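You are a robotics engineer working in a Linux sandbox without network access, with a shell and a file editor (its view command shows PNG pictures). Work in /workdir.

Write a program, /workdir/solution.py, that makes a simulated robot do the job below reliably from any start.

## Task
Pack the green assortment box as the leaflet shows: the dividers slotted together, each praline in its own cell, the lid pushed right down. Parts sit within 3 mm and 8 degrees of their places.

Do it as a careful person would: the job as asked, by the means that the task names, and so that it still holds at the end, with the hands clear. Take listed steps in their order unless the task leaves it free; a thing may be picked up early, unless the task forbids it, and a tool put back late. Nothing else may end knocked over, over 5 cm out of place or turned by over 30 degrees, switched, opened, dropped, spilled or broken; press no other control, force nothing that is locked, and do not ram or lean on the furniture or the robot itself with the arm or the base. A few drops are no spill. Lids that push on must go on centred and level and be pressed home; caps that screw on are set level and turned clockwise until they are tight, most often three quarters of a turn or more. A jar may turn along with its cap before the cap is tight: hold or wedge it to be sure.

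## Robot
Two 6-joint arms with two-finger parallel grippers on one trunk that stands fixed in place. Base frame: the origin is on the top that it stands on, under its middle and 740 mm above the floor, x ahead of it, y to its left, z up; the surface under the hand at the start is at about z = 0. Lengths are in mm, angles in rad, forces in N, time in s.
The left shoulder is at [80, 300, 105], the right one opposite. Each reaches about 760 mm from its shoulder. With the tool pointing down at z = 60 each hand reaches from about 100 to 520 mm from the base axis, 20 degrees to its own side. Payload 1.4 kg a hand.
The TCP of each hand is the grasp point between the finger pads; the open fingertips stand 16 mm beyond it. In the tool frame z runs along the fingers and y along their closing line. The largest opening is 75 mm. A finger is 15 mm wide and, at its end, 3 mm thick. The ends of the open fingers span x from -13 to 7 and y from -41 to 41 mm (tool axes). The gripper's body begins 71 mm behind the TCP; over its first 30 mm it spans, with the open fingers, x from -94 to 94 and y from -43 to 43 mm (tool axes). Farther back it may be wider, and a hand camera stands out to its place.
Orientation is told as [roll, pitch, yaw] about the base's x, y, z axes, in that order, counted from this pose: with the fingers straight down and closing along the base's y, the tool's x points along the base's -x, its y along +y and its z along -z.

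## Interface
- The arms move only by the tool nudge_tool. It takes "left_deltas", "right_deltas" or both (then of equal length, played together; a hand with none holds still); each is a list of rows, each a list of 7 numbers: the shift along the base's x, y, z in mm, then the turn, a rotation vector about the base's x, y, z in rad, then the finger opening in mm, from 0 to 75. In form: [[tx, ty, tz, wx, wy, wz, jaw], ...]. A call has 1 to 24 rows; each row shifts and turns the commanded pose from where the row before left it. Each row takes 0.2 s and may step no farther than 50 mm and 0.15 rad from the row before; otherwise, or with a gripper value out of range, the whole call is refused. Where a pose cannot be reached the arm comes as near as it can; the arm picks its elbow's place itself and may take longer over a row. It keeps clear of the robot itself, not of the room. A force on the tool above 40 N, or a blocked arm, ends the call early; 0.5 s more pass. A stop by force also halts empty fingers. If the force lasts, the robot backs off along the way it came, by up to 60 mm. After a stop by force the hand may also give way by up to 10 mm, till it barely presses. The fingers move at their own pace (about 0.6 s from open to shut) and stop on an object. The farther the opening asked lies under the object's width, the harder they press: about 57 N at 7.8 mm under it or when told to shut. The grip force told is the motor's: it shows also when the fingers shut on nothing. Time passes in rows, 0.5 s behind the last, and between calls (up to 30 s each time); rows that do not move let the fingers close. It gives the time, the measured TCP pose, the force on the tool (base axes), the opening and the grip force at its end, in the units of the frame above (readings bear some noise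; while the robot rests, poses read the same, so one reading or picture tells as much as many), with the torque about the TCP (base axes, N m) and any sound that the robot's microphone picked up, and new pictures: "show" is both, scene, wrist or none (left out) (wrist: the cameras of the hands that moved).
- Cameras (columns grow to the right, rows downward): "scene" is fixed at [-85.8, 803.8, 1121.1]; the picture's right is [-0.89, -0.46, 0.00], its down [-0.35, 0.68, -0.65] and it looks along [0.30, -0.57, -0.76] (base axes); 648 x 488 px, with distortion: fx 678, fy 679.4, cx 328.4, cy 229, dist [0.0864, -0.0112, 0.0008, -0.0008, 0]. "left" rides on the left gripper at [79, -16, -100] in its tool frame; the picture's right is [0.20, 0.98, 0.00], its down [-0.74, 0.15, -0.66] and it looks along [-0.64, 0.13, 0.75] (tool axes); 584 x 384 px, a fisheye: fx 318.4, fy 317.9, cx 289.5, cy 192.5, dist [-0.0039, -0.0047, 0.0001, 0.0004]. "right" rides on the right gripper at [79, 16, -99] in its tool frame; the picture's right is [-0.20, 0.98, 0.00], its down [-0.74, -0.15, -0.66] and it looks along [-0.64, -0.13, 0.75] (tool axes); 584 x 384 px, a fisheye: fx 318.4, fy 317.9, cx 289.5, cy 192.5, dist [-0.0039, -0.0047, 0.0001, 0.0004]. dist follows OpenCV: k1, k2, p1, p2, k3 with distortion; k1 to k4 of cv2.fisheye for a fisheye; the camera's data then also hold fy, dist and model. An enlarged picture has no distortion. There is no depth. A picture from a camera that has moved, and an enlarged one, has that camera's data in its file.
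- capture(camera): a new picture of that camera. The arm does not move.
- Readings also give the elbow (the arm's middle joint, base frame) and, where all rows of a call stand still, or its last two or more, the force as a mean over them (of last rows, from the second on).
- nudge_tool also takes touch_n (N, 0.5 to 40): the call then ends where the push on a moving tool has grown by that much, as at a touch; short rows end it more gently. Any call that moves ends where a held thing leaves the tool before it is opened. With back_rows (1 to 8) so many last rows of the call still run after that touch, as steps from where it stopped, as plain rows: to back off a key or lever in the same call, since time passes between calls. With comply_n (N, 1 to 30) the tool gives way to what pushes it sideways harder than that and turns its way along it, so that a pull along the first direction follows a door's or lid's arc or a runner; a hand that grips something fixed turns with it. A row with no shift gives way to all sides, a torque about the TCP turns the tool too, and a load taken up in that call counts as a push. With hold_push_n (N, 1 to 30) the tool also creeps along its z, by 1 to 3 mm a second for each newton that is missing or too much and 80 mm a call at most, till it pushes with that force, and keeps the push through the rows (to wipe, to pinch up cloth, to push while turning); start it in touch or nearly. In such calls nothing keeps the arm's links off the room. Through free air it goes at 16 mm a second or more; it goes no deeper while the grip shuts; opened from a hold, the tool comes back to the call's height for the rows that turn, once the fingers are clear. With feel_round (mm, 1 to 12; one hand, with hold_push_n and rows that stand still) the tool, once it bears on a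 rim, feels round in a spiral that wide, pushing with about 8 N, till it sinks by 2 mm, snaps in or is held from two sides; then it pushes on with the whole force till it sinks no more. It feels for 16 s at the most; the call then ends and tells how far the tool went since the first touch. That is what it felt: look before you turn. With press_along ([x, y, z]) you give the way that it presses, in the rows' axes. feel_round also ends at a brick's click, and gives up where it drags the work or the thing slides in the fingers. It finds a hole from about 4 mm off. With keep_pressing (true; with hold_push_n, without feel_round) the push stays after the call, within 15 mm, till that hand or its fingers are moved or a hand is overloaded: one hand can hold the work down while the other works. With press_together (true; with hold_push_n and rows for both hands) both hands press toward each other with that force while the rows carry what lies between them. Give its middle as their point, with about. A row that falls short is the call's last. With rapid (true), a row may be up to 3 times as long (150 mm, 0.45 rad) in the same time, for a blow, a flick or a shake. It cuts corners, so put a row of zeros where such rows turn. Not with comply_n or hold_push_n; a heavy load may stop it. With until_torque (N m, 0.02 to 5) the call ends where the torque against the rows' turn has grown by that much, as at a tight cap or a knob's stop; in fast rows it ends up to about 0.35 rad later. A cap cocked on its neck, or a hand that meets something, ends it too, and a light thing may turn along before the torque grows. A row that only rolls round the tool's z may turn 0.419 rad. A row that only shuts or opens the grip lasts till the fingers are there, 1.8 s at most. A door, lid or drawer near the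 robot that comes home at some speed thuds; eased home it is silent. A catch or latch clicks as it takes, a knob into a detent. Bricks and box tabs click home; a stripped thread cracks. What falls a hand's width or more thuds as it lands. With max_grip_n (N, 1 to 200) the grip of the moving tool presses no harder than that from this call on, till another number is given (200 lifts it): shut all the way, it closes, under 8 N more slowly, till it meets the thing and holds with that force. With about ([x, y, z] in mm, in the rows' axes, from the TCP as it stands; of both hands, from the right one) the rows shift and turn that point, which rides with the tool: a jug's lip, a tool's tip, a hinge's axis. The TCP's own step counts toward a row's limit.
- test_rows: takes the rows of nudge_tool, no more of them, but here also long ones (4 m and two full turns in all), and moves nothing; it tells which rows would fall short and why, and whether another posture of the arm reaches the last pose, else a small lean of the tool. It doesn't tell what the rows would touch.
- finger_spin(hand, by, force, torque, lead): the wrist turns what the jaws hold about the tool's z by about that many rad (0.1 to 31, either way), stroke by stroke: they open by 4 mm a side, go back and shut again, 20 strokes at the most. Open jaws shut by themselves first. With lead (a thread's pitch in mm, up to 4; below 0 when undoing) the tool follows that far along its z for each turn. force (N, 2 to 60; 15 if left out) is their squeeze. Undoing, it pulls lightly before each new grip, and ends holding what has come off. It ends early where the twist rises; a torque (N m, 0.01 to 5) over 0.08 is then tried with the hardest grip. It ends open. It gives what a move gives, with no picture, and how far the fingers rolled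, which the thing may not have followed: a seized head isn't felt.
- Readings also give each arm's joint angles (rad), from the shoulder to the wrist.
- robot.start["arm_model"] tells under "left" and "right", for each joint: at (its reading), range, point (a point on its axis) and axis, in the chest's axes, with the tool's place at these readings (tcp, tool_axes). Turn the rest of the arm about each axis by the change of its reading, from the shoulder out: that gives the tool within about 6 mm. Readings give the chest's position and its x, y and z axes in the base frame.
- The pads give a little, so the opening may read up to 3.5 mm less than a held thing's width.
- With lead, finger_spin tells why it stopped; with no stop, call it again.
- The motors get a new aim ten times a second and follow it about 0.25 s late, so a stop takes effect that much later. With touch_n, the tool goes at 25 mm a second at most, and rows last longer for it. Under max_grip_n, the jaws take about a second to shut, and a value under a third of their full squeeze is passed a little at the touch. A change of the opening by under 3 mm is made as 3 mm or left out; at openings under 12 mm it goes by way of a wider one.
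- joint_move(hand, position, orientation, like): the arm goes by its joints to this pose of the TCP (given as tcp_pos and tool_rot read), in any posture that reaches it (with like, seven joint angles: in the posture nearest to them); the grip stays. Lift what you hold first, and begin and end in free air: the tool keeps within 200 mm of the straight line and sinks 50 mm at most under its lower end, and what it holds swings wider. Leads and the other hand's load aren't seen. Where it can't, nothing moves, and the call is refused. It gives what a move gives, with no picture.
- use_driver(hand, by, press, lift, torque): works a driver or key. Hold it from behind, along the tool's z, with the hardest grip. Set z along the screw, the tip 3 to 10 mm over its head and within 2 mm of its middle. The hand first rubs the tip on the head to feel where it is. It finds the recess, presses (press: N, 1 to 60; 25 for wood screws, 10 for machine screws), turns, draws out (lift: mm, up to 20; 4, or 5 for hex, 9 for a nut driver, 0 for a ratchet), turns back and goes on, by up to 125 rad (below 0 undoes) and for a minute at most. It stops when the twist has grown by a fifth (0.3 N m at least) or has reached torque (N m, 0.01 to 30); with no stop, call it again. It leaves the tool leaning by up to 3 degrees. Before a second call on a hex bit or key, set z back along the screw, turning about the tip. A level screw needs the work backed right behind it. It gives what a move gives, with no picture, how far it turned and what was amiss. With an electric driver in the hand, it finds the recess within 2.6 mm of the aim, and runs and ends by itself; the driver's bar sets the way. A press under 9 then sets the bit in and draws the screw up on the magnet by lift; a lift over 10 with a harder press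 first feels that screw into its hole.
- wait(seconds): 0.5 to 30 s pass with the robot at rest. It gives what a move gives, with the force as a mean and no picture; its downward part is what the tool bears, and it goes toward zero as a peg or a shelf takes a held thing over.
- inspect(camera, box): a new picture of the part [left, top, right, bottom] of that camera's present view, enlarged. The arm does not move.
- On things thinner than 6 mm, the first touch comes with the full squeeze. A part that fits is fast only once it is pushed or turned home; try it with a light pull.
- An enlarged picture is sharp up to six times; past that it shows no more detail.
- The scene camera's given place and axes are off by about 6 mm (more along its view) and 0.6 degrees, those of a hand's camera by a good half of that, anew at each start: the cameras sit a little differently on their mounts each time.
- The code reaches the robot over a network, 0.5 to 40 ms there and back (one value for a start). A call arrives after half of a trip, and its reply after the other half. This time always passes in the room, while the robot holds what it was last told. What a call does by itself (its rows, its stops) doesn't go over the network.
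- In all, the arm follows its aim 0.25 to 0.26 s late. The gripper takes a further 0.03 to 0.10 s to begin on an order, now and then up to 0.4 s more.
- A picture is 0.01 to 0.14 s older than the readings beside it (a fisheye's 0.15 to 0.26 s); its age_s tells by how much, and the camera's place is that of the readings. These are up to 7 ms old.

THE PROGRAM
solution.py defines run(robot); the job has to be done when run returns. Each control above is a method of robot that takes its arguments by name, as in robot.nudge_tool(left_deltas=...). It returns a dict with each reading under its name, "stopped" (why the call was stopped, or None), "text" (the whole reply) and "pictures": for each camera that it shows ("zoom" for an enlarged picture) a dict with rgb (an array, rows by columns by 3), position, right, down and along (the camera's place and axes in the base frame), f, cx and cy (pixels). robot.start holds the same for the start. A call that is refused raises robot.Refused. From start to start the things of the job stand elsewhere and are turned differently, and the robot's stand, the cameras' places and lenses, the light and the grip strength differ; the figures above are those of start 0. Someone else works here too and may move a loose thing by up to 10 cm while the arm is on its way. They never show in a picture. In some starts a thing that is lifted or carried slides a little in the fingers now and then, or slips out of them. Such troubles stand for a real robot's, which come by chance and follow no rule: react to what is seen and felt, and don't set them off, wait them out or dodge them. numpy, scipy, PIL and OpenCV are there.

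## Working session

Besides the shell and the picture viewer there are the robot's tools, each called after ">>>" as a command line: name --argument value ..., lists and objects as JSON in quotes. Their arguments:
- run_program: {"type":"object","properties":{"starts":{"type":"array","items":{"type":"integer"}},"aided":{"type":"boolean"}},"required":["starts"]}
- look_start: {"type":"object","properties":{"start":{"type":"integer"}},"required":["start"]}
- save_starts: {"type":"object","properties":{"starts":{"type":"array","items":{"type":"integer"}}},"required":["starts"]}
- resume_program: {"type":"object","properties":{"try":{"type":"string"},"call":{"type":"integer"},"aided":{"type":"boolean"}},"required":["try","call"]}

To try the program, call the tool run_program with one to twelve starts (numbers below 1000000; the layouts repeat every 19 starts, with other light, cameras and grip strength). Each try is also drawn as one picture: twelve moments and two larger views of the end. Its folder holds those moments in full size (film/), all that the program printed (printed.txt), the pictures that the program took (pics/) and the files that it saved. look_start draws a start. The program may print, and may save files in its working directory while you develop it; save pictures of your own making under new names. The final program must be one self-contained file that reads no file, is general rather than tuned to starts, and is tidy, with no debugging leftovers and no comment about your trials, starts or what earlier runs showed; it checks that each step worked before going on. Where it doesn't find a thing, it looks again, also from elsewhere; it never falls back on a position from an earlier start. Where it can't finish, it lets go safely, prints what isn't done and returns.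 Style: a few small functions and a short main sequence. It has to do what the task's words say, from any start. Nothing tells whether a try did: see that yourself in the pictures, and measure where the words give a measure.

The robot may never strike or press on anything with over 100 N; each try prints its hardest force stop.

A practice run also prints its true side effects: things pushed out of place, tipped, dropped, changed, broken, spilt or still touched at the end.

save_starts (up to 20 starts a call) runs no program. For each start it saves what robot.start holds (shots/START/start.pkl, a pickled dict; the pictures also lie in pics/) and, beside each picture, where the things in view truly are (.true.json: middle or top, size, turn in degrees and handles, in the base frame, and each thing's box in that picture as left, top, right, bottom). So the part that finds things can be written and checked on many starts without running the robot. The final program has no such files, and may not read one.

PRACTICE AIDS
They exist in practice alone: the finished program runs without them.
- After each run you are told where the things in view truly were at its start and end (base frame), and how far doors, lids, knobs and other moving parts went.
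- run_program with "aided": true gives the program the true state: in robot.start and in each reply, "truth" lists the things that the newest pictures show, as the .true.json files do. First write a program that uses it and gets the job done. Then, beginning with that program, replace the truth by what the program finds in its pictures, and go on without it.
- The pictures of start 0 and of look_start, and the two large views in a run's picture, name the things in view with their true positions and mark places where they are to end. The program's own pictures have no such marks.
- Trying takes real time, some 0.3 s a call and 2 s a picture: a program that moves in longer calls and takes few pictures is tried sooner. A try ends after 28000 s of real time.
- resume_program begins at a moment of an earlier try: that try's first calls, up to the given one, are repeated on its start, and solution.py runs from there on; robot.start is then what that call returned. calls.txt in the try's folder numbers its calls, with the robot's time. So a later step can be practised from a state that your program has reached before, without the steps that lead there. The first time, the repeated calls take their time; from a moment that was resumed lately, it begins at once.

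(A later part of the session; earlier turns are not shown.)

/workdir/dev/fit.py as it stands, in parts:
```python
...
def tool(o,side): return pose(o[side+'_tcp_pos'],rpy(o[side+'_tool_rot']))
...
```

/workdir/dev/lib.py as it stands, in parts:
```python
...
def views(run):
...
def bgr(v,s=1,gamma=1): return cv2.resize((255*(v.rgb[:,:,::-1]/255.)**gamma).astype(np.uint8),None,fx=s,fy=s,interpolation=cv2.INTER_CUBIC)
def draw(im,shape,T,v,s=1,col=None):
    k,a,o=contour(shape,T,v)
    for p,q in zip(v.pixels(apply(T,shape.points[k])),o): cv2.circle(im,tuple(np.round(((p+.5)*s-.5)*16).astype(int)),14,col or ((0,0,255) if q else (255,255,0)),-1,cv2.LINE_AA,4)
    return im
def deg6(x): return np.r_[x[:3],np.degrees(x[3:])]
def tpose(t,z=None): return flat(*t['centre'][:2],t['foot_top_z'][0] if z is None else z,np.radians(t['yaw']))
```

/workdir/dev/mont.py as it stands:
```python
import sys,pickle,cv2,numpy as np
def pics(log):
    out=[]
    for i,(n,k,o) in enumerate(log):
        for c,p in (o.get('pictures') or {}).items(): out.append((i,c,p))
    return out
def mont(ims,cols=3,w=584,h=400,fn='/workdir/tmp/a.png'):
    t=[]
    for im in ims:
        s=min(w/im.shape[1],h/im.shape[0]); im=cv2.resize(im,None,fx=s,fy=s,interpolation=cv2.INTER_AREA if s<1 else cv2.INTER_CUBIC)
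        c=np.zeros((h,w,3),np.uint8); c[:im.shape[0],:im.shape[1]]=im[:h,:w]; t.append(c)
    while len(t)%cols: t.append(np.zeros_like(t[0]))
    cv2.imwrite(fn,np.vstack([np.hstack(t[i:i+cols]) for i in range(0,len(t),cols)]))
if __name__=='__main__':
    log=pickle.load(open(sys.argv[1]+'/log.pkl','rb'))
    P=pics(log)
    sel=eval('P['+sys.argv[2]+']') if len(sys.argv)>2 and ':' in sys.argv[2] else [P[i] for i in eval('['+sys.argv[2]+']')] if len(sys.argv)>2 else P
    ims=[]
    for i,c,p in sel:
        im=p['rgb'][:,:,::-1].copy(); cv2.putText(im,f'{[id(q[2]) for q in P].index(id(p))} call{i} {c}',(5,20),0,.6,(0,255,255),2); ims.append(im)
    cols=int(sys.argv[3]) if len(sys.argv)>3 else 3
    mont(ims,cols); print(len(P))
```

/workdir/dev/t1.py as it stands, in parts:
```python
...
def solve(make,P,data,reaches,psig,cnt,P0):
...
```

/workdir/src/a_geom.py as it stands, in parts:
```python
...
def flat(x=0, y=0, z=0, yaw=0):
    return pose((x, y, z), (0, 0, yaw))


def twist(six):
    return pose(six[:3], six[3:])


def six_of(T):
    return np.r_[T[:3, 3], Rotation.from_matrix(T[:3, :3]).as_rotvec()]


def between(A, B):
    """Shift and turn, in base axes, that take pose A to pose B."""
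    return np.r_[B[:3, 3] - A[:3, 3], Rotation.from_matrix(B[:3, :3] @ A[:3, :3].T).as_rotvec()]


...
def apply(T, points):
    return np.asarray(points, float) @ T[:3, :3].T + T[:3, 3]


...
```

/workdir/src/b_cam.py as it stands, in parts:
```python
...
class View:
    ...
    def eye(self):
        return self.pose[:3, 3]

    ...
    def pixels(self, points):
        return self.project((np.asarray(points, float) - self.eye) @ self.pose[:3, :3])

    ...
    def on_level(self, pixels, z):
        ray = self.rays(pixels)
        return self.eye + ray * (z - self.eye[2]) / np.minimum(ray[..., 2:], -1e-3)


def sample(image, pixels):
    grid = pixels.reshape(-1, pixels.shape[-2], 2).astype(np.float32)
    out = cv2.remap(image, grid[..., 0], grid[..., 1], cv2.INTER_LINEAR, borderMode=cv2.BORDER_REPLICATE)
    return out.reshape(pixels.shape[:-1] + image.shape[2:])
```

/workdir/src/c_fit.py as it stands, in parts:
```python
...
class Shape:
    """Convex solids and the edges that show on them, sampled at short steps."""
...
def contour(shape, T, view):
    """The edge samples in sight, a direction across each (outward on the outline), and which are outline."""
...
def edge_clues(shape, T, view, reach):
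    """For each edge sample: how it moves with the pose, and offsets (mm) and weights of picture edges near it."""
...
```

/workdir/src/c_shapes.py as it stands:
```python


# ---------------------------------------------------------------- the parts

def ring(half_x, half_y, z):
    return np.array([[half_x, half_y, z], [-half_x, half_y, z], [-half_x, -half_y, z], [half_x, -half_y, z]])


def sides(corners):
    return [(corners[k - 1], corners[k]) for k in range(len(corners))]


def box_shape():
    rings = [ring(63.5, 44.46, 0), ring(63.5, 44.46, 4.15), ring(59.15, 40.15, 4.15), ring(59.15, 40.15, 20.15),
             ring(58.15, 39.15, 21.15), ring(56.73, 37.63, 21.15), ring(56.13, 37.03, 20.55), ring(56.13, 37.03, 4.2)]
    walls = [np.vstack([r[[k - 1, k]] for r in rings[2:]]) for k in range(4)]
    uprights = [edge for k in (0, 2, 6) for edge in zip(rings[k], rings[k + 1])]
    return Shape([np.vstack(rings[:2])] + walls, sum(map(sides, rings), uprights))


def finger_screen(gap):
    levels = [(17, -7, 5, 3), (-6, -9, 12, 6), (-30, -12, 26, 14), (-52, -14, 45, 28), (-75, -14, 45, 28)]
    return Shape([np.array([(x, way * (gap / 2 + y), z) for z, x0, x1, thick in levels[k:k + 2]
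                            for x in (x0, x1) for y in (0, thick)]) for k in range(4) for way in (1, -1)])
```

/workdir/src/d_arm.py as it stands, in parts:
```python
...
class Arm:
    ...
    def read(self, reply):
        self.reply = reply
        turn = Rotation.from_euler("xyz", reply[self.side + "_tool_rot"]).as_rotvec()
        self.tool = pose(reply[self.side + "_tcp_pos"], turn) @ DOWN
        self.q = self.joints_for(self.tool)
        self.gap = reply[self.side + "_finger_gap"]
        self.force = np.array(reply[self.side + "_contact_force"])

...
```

View /workdir/tmp/a.png

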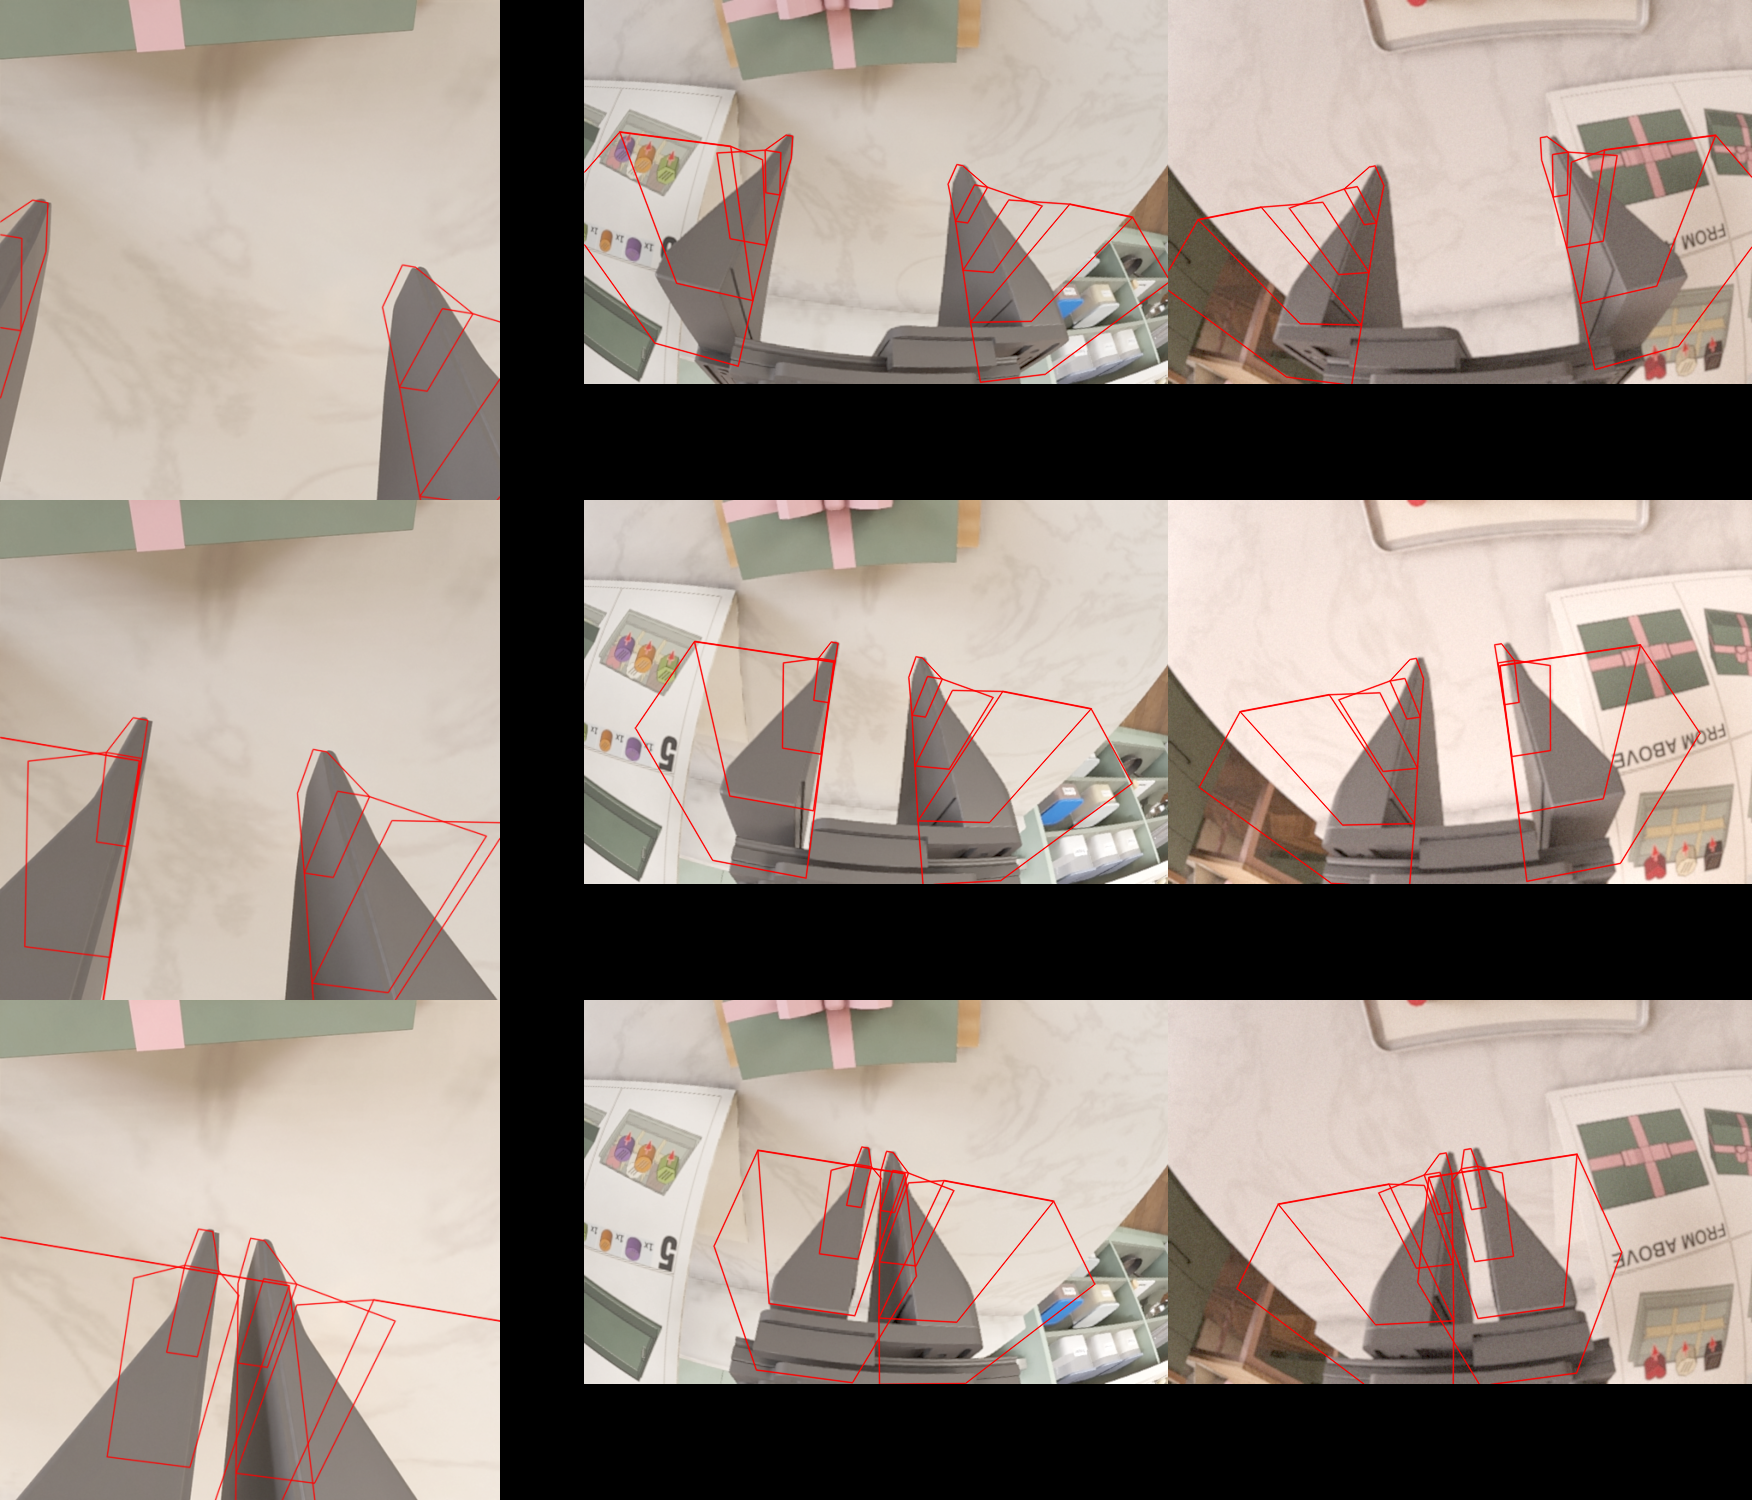

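```bash
cd /workdir/dev; cat >> lib.py <<'E'
def adjust(make,P,psig,groups,reaches,only_outline=False,verbose=True):
    """groups: list of dict(T=pose, views=[(view, base pose, arg)], doubt=..): object pose = base@T"""
    P=np.array(P,float); P0=P.copy(); psig=np.broadcast_to(psig,P.shape); n=len(P)
    for g in groups: g.setdefault('T0',g['T'].copy())
    for reach in reaches:
        H=np.zeros((n+6*len(groups),)*2); b=np.zeros(len(H)); cache={}; rows=[]
        for gi,g in enumerate(groups):
            for v,B,arg in g['views']:
                if arg not in cache:
                    S=make(P,arg,None); cache[arg]=(S,np.stack([(make(P+e*.01,arg,S.counts).points-S.points)/.01 for e in np.eye(n)],-1))
                S,dP=cache[arg]; T=B@g['T']; seen,_,out=contour(S,T,v)
                if len(seen)<3: continue
                J,d,w=edge_clues(S,T,v,reach)
                if only_outline: w=w*out[:,None]
                rows.append((np.r_[:n,n+6*gi:n+6*gi+6],np.hstack([np.einsum('ni,nik->nk',J[:,:3],dP[seen]),J]),d,w))
        pri=np.r_[1/psig**2,np.concatenate([np.power(g['doubt'],-2.) for g in groups])]
        x0=np.r_[P0-P,np.concatenate([-six_of(inv(g['T0'])@g['T']) for g in groups])]
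        x=np.zeros(len(H))
        for width in np.geomspace(.5,.2,5)*reach+.03:
            H=np.diag(pri); b=pri*x0; res=[]
            for idx,J,d,w in rows:
                r=d-(J@x[idx])[:,None]; like=w*np.exp(-.5*(r/width)**2); sh=like/(like.sum(1,keepdims=True)+.3)*.2/width**2
                H[np.ix_(idx,idx)]+=(J.T*sh.sum(1))@J; b[idx]+=(sh*d).sum(1)@J; res.append(np.where(w>.3,abs(r),9).min(1))
            x=np.linalg.solve(H,b)
        P=P+x[:n]
        for gi,g in enumerate(groups): g['T']=g['T']@twist(x[n+6*gi:n+6*gi+6])
        res=np.concatenate(res)
    if verbose: print(P.round(2).tolist(),'in .3: %.2f med %.3f'%((res<.3).mean(),np.median(res[res<.5])),'\n sd',np.sqrt(np.diag(inv(H))[:n]))
    return P
E
cat > t7.py <<'E'
from lib import *
V=views('013')
def make(P,gap,counts):
    P=P.reshape(-1,5); rings=[[np.array([(x0,w*(gap/2+y0),z),(x1,w*(gap/2+y0),z),(x1,w*(gap/2+y1),z),(x0,w*(gap/2+y1),z)]) for z,x0,x1,y0,y1 in P] for w in(1,-1)]
    solids=[np.vstack(r[k:k+2]) for r in rings for k in range(len(P)-1)]
    edges=sum([sides(r[0])+[e for k in range(len(P)-1) for e in zip(r[k],r[k+1])] for r in rings],[])
    return Shape(solids,edges,1.,counts=counts)
P=np.array([[16,-5,4,0,2],[-6,-14,6,0,5],[-30,-26,8,1,14],[-52,-38,10,2,26]],float)
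G=[]
for side in ('left','right'):
    vs=[v for v in V[3:27] if v.name==side]
    for v in vs: v.screens=[]
    G.append(dict(T=np.eye(4),views=[(v,v.tool,v.gap) for v in vs],doubt=(2,2,2,.004,.004,.004)))
ps=np.array([[.001,2,2,.2,1],[2,3,2,1,2],[.001,4,3,2,4],[3,6,4,2,5]])
P=adjust(make,P.ravel(),ps.ravel(),G,(4,4,3,3,2,2,1.5,1,1,.7,.5,.5),True)
print(P.reshape(-1,5),[deg6(six_of(g['T'])) for g in G])
ims=[]
for i in (3,4,5,11,12,13,19,22,23):
    v=V[i]; s=1 if v.zoom else 1.5; ims.append(draw(bgr(v,s,.6),make(P,v.gap,None),v.tool@G[v.name=='right']['T'],v,s)[:,0 if v.zoom else 140:][:584,:600])
mont(ims,3,584,584)
E
python3 t7.py
```

```text
[16.0, -3.66, 8.34, -0.05, 2.84, -10.37, -25.76, 8.23, 0.64, 7.61, -30.0, -44.01, 8.73, 2.13, 15.41, -47.44, -59.75, 8.57, 3.08, 22.91] in .3: 0.59 med 0.090 
 sd [0.   0.8  0.79 0.02 0.04 0.22 0.82 0.79 0.03 0.06 0.   0.84 0.8  0.04 0.1  2.66 2.54 0.81 0.16 1.15]
[[ 16.    -3.66   8.34  -0.05   2.84]
 [-10.37 -25.76   8.23   0.64   7.61]
 [-30.   -44.01   8.73   2.13  15.41]
 [-47.44 -59.75   8.57   3.08  22.91]] [array([-1.59,  0.78, -1.28, -0.32,  0.26,  0.19]), array([-2.68,  3.6 , -0.6 , -0.3 ,  0.11,  0.13])]
```

View /workdir/tmp/a.png

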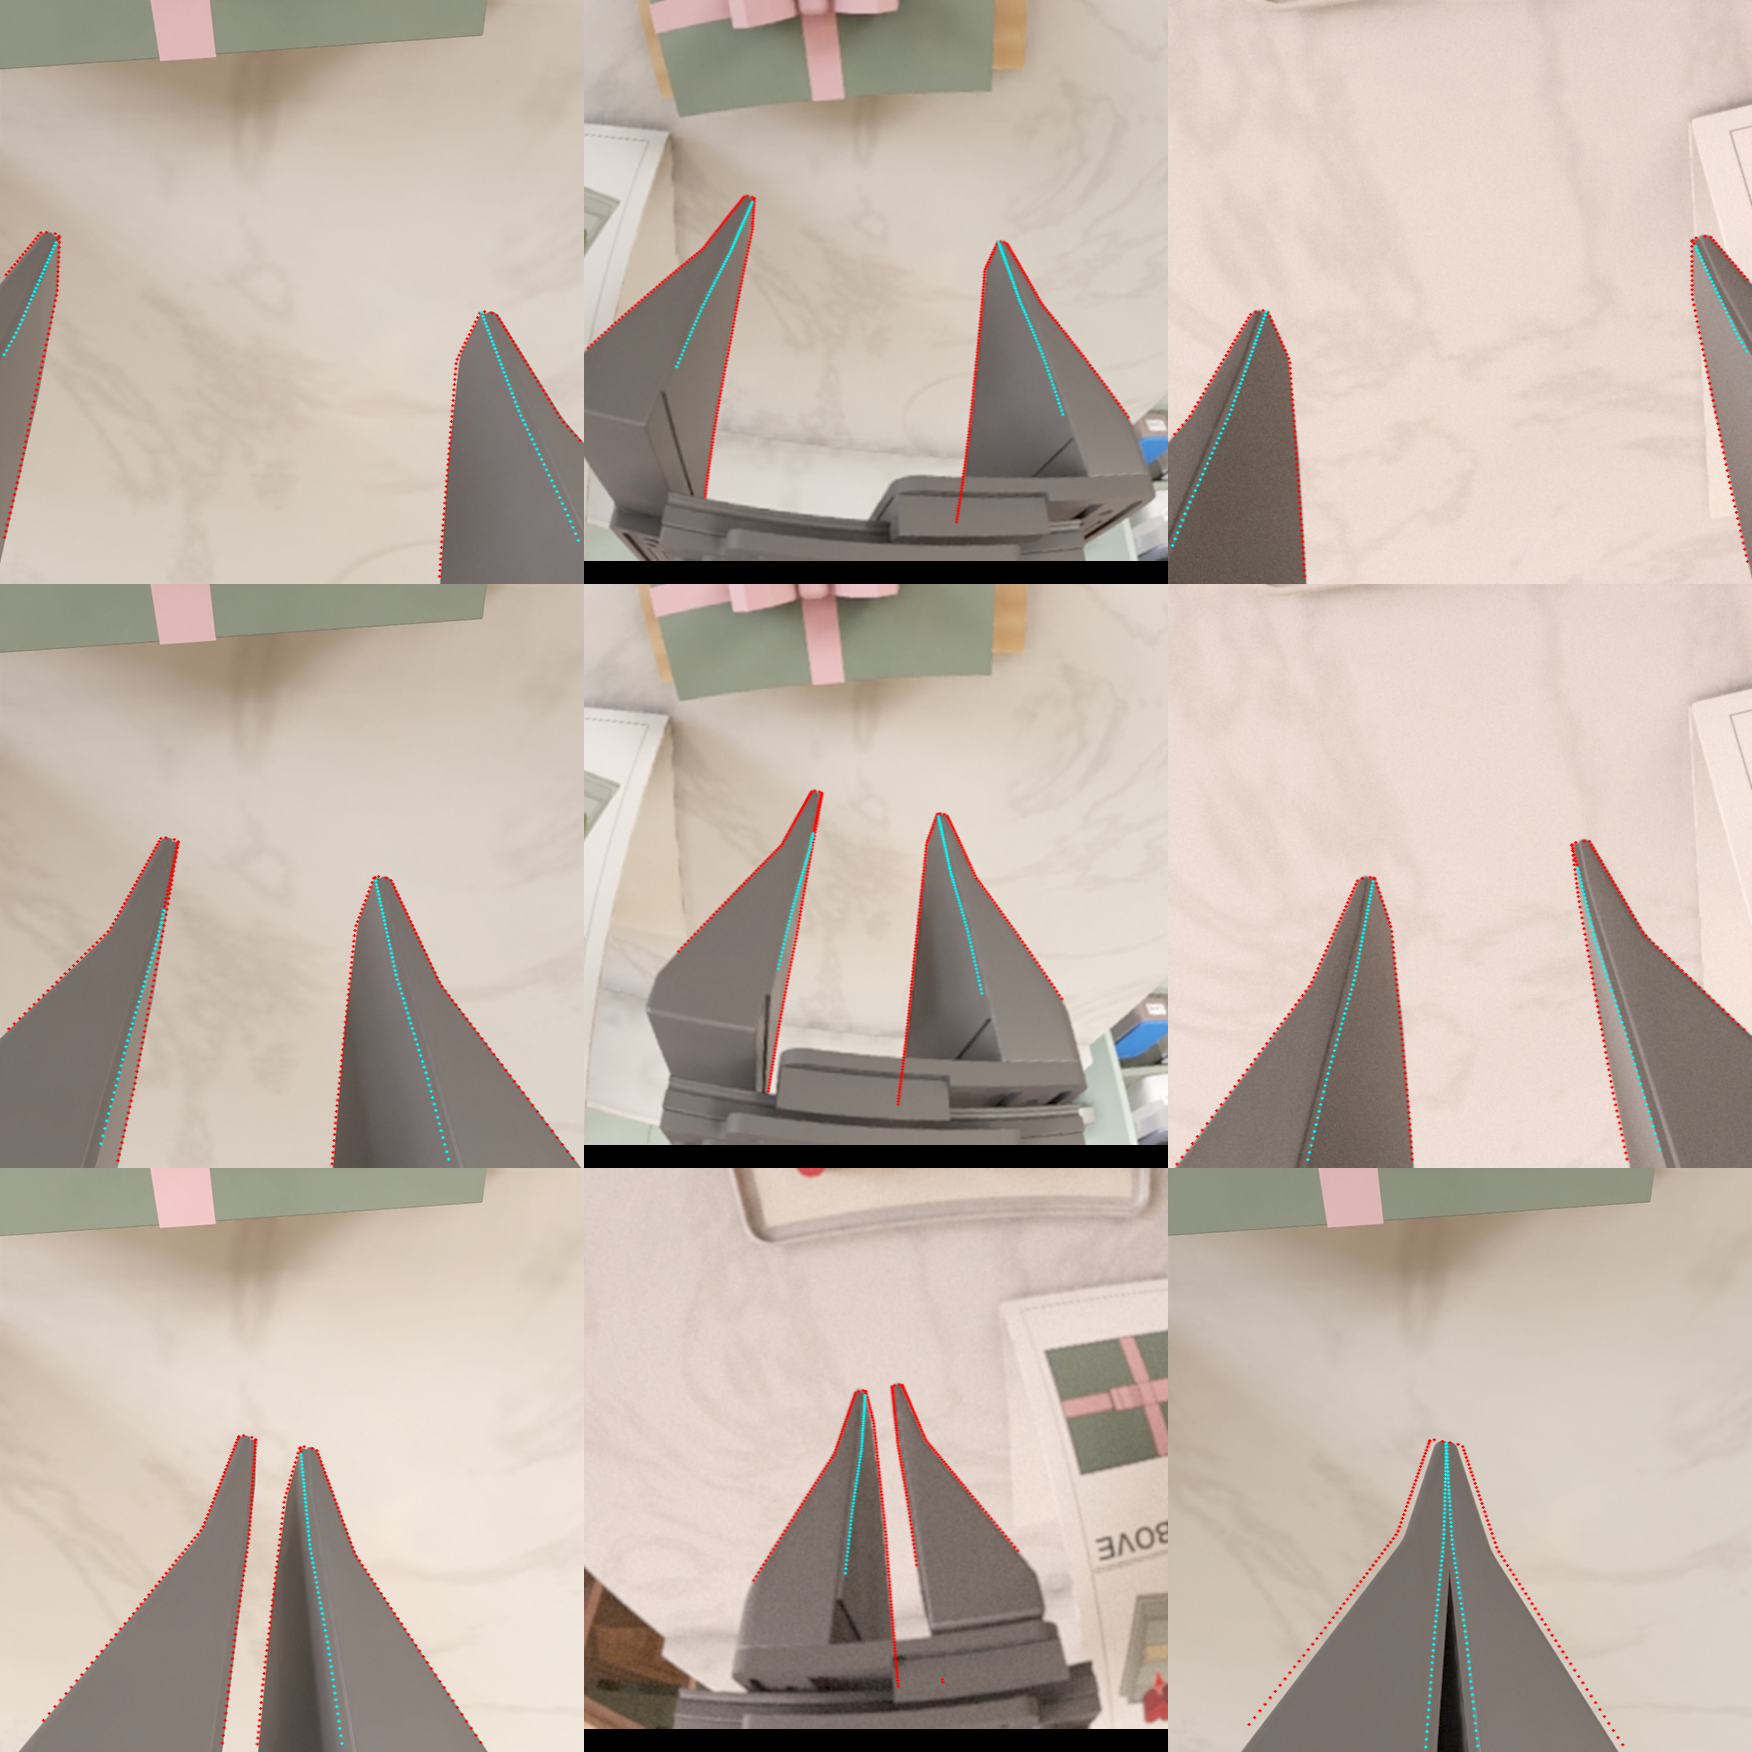

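```bash
cd /workdir/dev; python3 - <<'E'
s=open('../src/c_shapes.py').read()
s=s[:s.index('def finger_screen')]+'''FINGER = [(16, -3.7, 8.3, -0.05, 2.85), (-10.4, -25.8, 8.3, 0.65, 7.6), (-30, -44, 8.7, 2.1, 15.4),
          (-47.5, -60, 8.6, 3.1, 23), (-75, -70, 12, 3, 33)]


def finger_shape(gap):
    """Both fingers and the gripper's body in the tool frame, with the edges of the fingers' ends."""
    solids, edges = [np.vstack([ring(22, 48, -68), ring(22, 48, -100)]) - [3, 0, 0]], []
    for way in (1, -1):
        rings = [np.array([(x, way * (gap / 2 + y), z) for x, y in ((x0, y0), (x1, y0), (x1, y1), (x0, y1))])
                 for z, x0, x1, y0, y1 in FINGER]
        solids += [np.vstack(pair) for pair in zip(rings, rings[1:])]
        edges += sides(rings[0]) + [*zip(rings[0], rings[1]), *zip(rings[1], rings[2])]
    return Shape(solids, edges, step=1.0)
finger_screen = finger_shape
'''
open('../src/c_shapes.py','w').write(s)
E
cat > t8.py <<'E'
from lib import *
R={'left':[],'right':[]}
for s in range(20):
    o=pickle.load(open(f'../shots/{s}/start.pkl','rb'))
    for v in views([('s',{},o)]):
        if v.name=='scene': continue
        v.screens=[]; T,q=fit(finger_shape(v.gap),v.tool,[v],(3,3,3,.006,.006,.006)); R[v.name].append(np.r_[deg6(six_of(inv(v.tool)@T)),q])
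for k in R: a=np.array(R[k]); print(k,a.mean(0),a.std(0),a[:,-1].min())
E
python3 t8.py
cat > t9.py <<'E'
from lib import *
def make(P,arg,counts):
    hx,hy,H,w,seam=P
    body=np.vstack([ring(hx,hy,0),ring(hx,hy,H)])
    bow=np.array([(x,y,H+z) for x,z in((-20,0),(20,0),(31,8),(-31,8),(31,17),(-31,17),(23,23),(-23,23)) for y in(-8,8)])
    e=sides(body[:4])+sides(body[4:])+list(zip(body[:4],body[4:]))
    for a in (1,-1):
        for b in (1,-1):
            e+=[([a*hx,b*w,0],[a*hx,b*w,H]),([a*hx,b*w,H],[a*32,b*w,H]),([b*w,a*hy,0],[b*w,a*hy,H]),([b*w,a*hy,H],[b*w,a*9,H])]
    return Shape([body,bow],e,2.,counts=counts)
P=np.array([63,44,29,6.5,2]); S=make(P,0,None); G=[]; ims=[]
for run,idx in (('010',(32,34,36,38)),('013',(40,42,44,46))):
    V=views(run)
    for i in idx:
        v=V[i]; T0=tpose(v.truth['assortment box lid'])
        T,q=max((fit(S,T0@flat(x,y,z),[v]) for x in(-8,8) for y in(-8,8) for z in (-6,6)),key=lambda a:a[1]); print(i,deg6(between(T0,T)),q)
        G.append(dict(T=T,views=[(v,np.eye(4),0)],doubt=(9,9,9,.1,.1,.1)))
P=adjust(make,P,[.001,2,2,2,1],G,(2,1,1,.7,.5,.5))
mont([draw(bgr(g['views'][0][0],1,.8),make(P,0,None),g['T'],g['views'][0][0]) for g in G[1:7]],3,584,584)
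pickle.dump([(g['T'],g['views'][0][0].pose) for g in G],open('../tmp/lid.pkl','wb'))
v=G[6]['views'][0][0];T=G[6]['T']
x,z=np.meshgrid(np.arange(-40,40,.1),np.arange(60,20,-.1))
im=[sample(v.soft,v.pixels(apply(T,np.stack([x,x*0+y,z],-1)))) for y in (-6.5,)]
v=G[3]['views'][0][0];T=G[3]['T']; x2,y=np.meshgrid(np.arange(-40,40,.1),np.arange(20,-20,-.1))
im+=[sample(v.soft,v.pixels(apply(T,np.stack([x2,y,x2*0+46],-1))))]
im=(np.vstack(im)[...,::-1]*255).astype(np.uint8).copy(); im[::50,::4]=0; im[::4,::50]=0; cv2.imwrite('../tmp/b.png',im)
E
python3 t9.py
```

```text
left [-1.53 -0.04 -1.61  0.12  0.29  0.09  0.83] [2.26 2.09 3.58 0.2  0.21 0.19 0.04] 0.6932598588843871
right [-2.2  -0.69 -0.07  0.12  0.13 -0.02  0.87] [2.93 2.18 3.51 0.22 0.18 0.16 0.04] 0.7839541790338956
32 [-5.89 -3.29  3.21 -1.64 -0.63 -2.41] 0.6425736016866271
34 [-1.05 -2.2   3.93 -1.98 -0.35 -3.22] 0.6589208079607662
36 [ 3.45 -3.18  2.53 -1.65 -0.97 -3.56] 0.584428124922039
38 [ 6.99 -3.64  1.07 -1.68 -1.52 -2.4 ] 0.7283290630280945
40 [-15.32  -2.92   2.57  -0.63   4.12  -1.15] 0.6251626888776041
42 [-8.15  0.49 -4.94  0.16  1.88 -1.73] 0.6141289418277189
44 [-3.82 -0.66 -5.76  0.03  2.79 -1.71] 0.6969421169957818
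46 [ 2.82 -8.27  4.84 -1.63  0.44 -0.61] 0.6670389547768858
[63.0, 43.8, 29.98, 6.12, 2.0] in .3: 0.86 med 0.080 
 sd [0.   0.03 0.06 0.01 1.  ]
```

View /workdir/tmp/a.png

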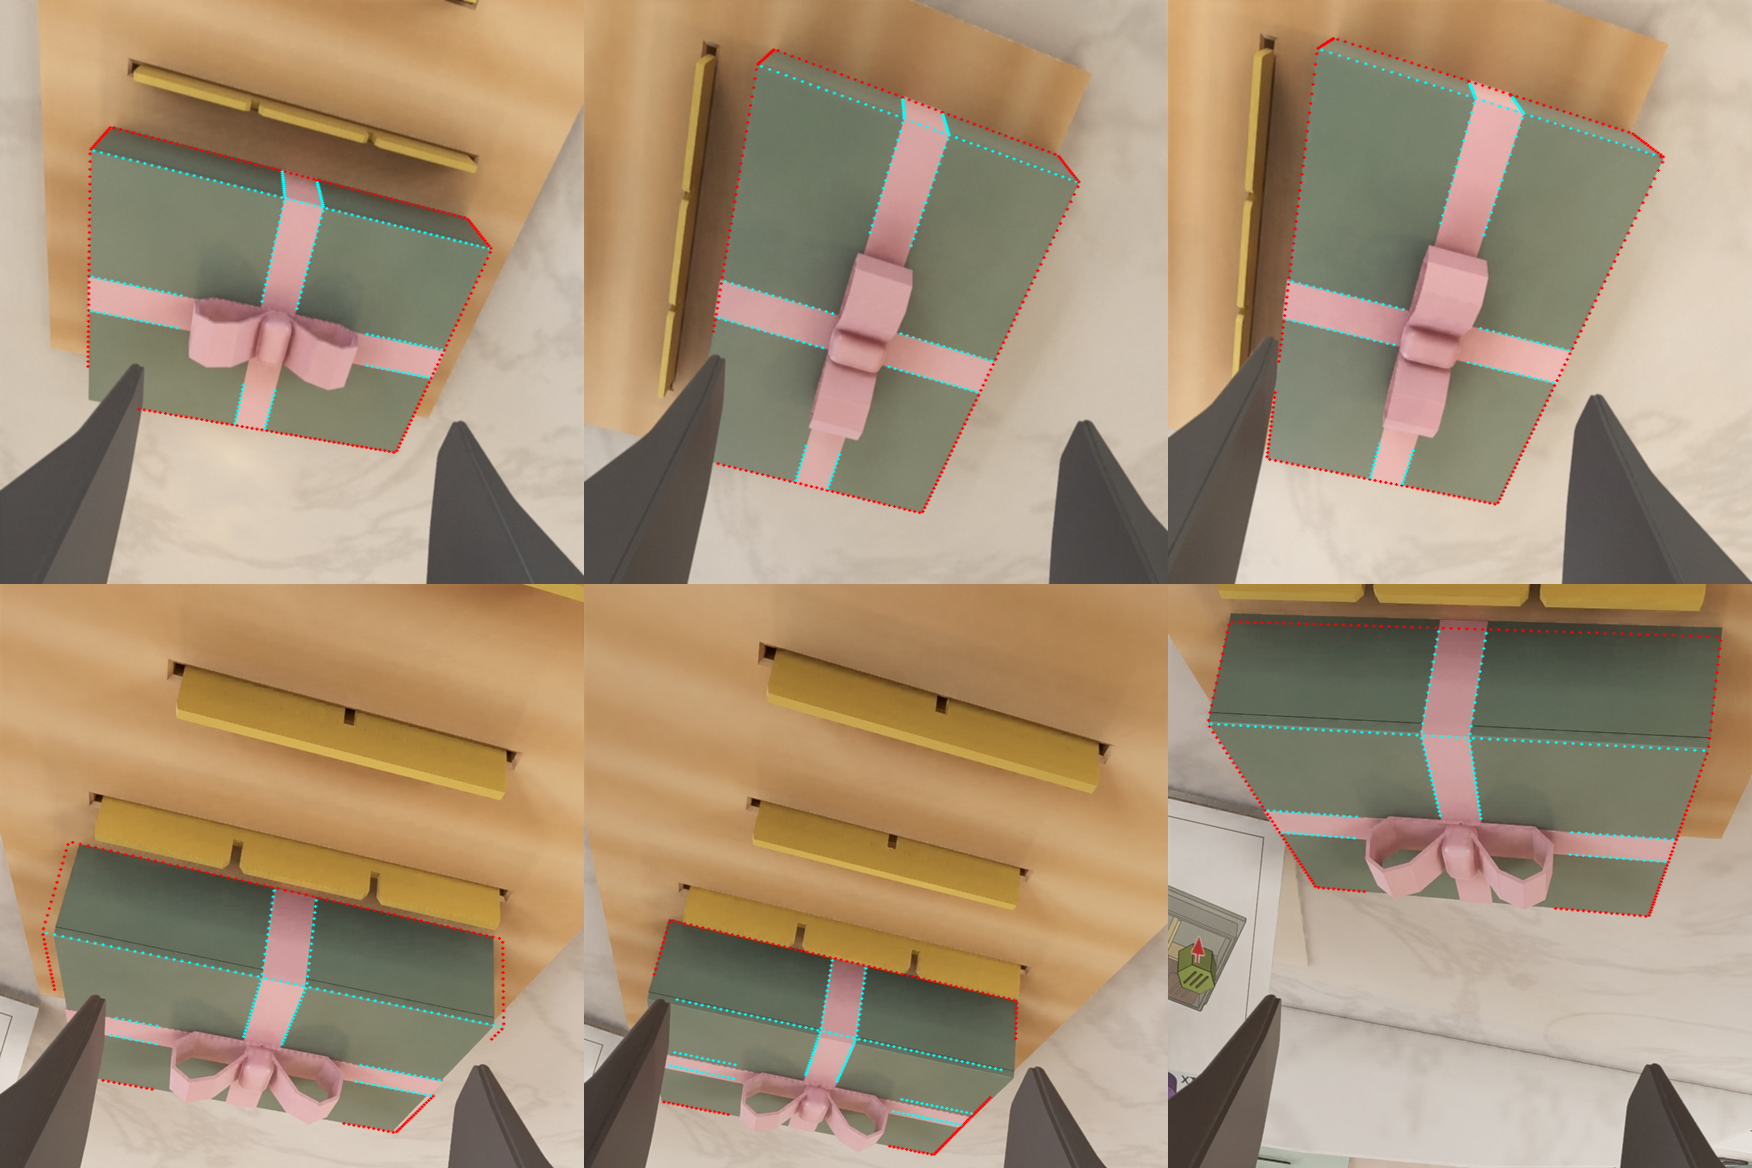

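View /workdir/tmp/b.png

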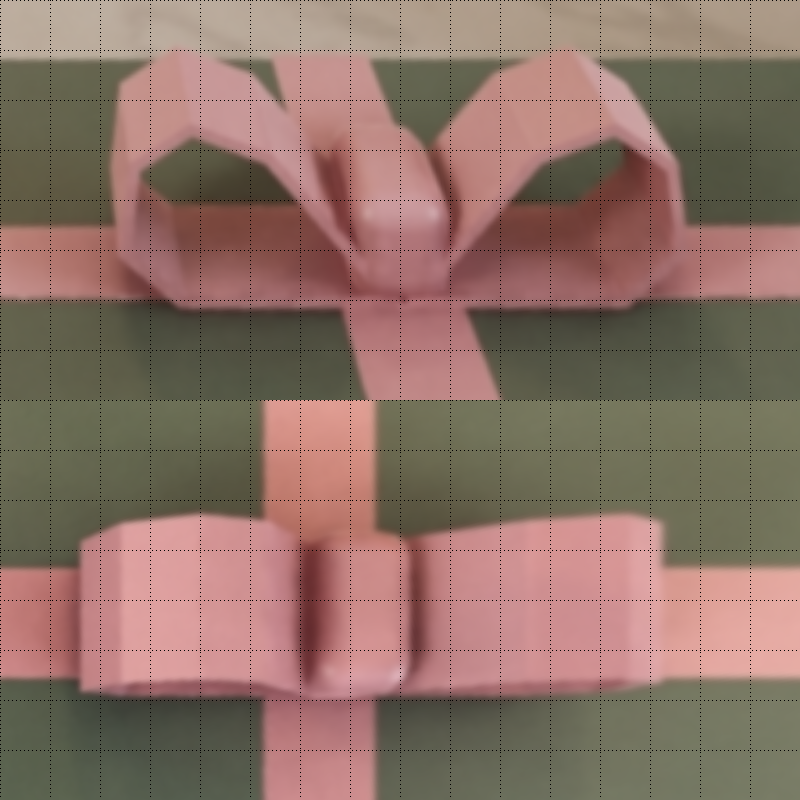

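```bash
cd /workdir/dev; python3 - <<'E'
s=open('../src/c_shapes.py').read()
a=s.index('FINGER = '); b=s.index('def finger_shape')
s=s[:a]+'''FINGER = [(16, -5.3, 6.7, -0.05, 2.85), (-10.4, -27.4, 6.7, 0.65, 7.6), (-30, -45.6, 7.1, 2.1, 15.4),
          (-47.5, -61.5, 7, 3.1, 23), (-75, -72, 10, 3, 33)]


'''+s[b:]
open('../src/c_shapes.py','w').write(s)
E
sed -i 's/P=np.array(\[63,44,29,6.5,2\])/P=np.array([63,43.9,32,6.1,2])/; s/(31,8),(-31,8),(31,17),(-31,17),(23,23),(-23,23)/(29,5),(-29,5),(29,14),(-29,14),(21,19),(-21,19)/' t9.py; python3 t9.py
cat > t10.py <<'E'
from lib import *
V=views('013'); W=views('010')
a=cv2.resize(V[40].rgb[50:330,70:560,::-1],None,fx=2.2,fy=2.2,interpolation=cv2.INTER_CUBIC)
ims=[W[i].rgb[:,:,::-1] for i in (40,42,44,46,48,50)]
mont(ims,3,400,400); b=cv2.imread('../tmp/a.png'); a=cv2.copyMakeBorder(a,0,0,0,1200-a.shape[1],0); cv2.imwrite('../tmp/a.png',np.vstack([a,b]))
E
python3 t10.py
```

```text
32 [-5.78 -3.37  0.49 -2.12 -0.81 -2.52] 0.8559492303967393
34 [-0.01 -2.37 -0.04 -1.89 -1.22 -3.26] 0.9067405346315824
36 [ 3.53 -3.14 -0.1  -1.23 -0.86 -3.49] 0.8443075169570209
38 [ 7.09 -3.69 -1.67 -1.49 -1.38 -2.37] 0.8944328569863947
40 [-4.89  0.52 -6.87 -0.24  2.45 -1.29] 0.837729456150958
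42 [-3.38  2.46 -9.04  0.33  1.87 -1.43] 0.8020650916721395
44 [-4.26 -0.76 -8.74  0.29  2.44 -1.52] 0.8454281815322349
46 [ 2.23 -7.53  2.54 -1.52  0.68 -0.82] 0.8663431616636206
[63.0, 43.84, 31.87, 6.13, 2.0] in .3: 0.91 med 0.074 
 sd [0.   0.02 0.05 0.01 1.  ]
```

View /workdir/tmp/a.png

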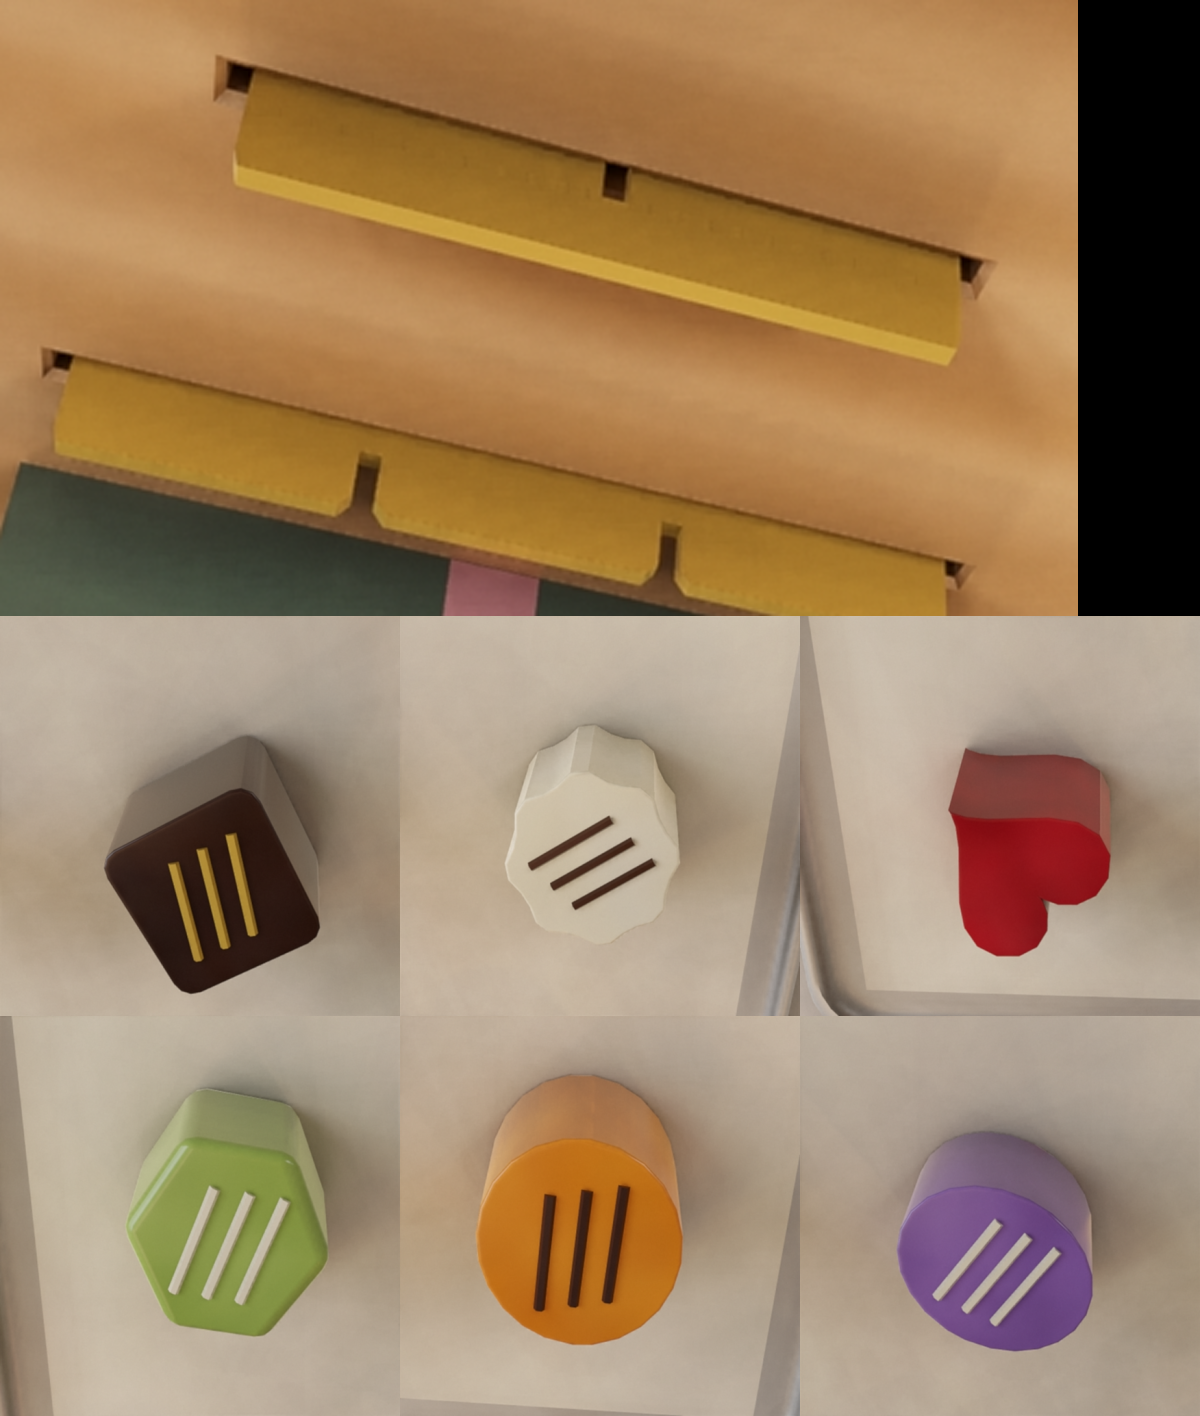

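```bash
cd /workdir/dev; cat > t10.py <<'E'
from lib import *
W=views('010'); names=['dark','white','raspberry','pistachio','orange','violet']
cen={40:(213,275),42:(193,247),44:(238,272),46:(227,225),48:(180,226),50:(197,253)}
ims=[]
for i,n in zip((40,42,44,46,48,50),names):
    v=W[i]; t=v.truth[n+' praline']; c=v.on_level(np.array(cen[i])*584/400,28); print(n,c,t['centre'])
    T=flat(*c,np.radians(t['yaw'])); x,y=np.meshgrid(np.arange(-20,20,.1),np.arange(20,-20,-.1))
    im=(sample(v.soft,v.pixels(apply(T,np.stack([x,y,x*0],-1))))[...,::-1]*255).astype(np.uint8).copy(); im[::50,::4]=0; im[::4,::50]=0; ims.append(im)
mont(ims,3,400,400)
E
python3 t10.py
```

```text
dark [ 342.38 -240.85   28.  ] [338.0, -241.0, 16.0]
white [ 274.09 -182.76   28.  ] [273.0, -181.0, 16.0]
raspberry [ 341.44 -296.84   28.  ] [338.0, -301.0, 16.0]
pistachio [ 269.47 -298.35   28.  ] [272.0, -301.0, 16.0]
orange [ 337.15 -184.89   28.  ] [339.0, -181.0, 16.0]
violet [ 274.62 -242.41   28.  ] [273.0, -241.0, 16.0]
```

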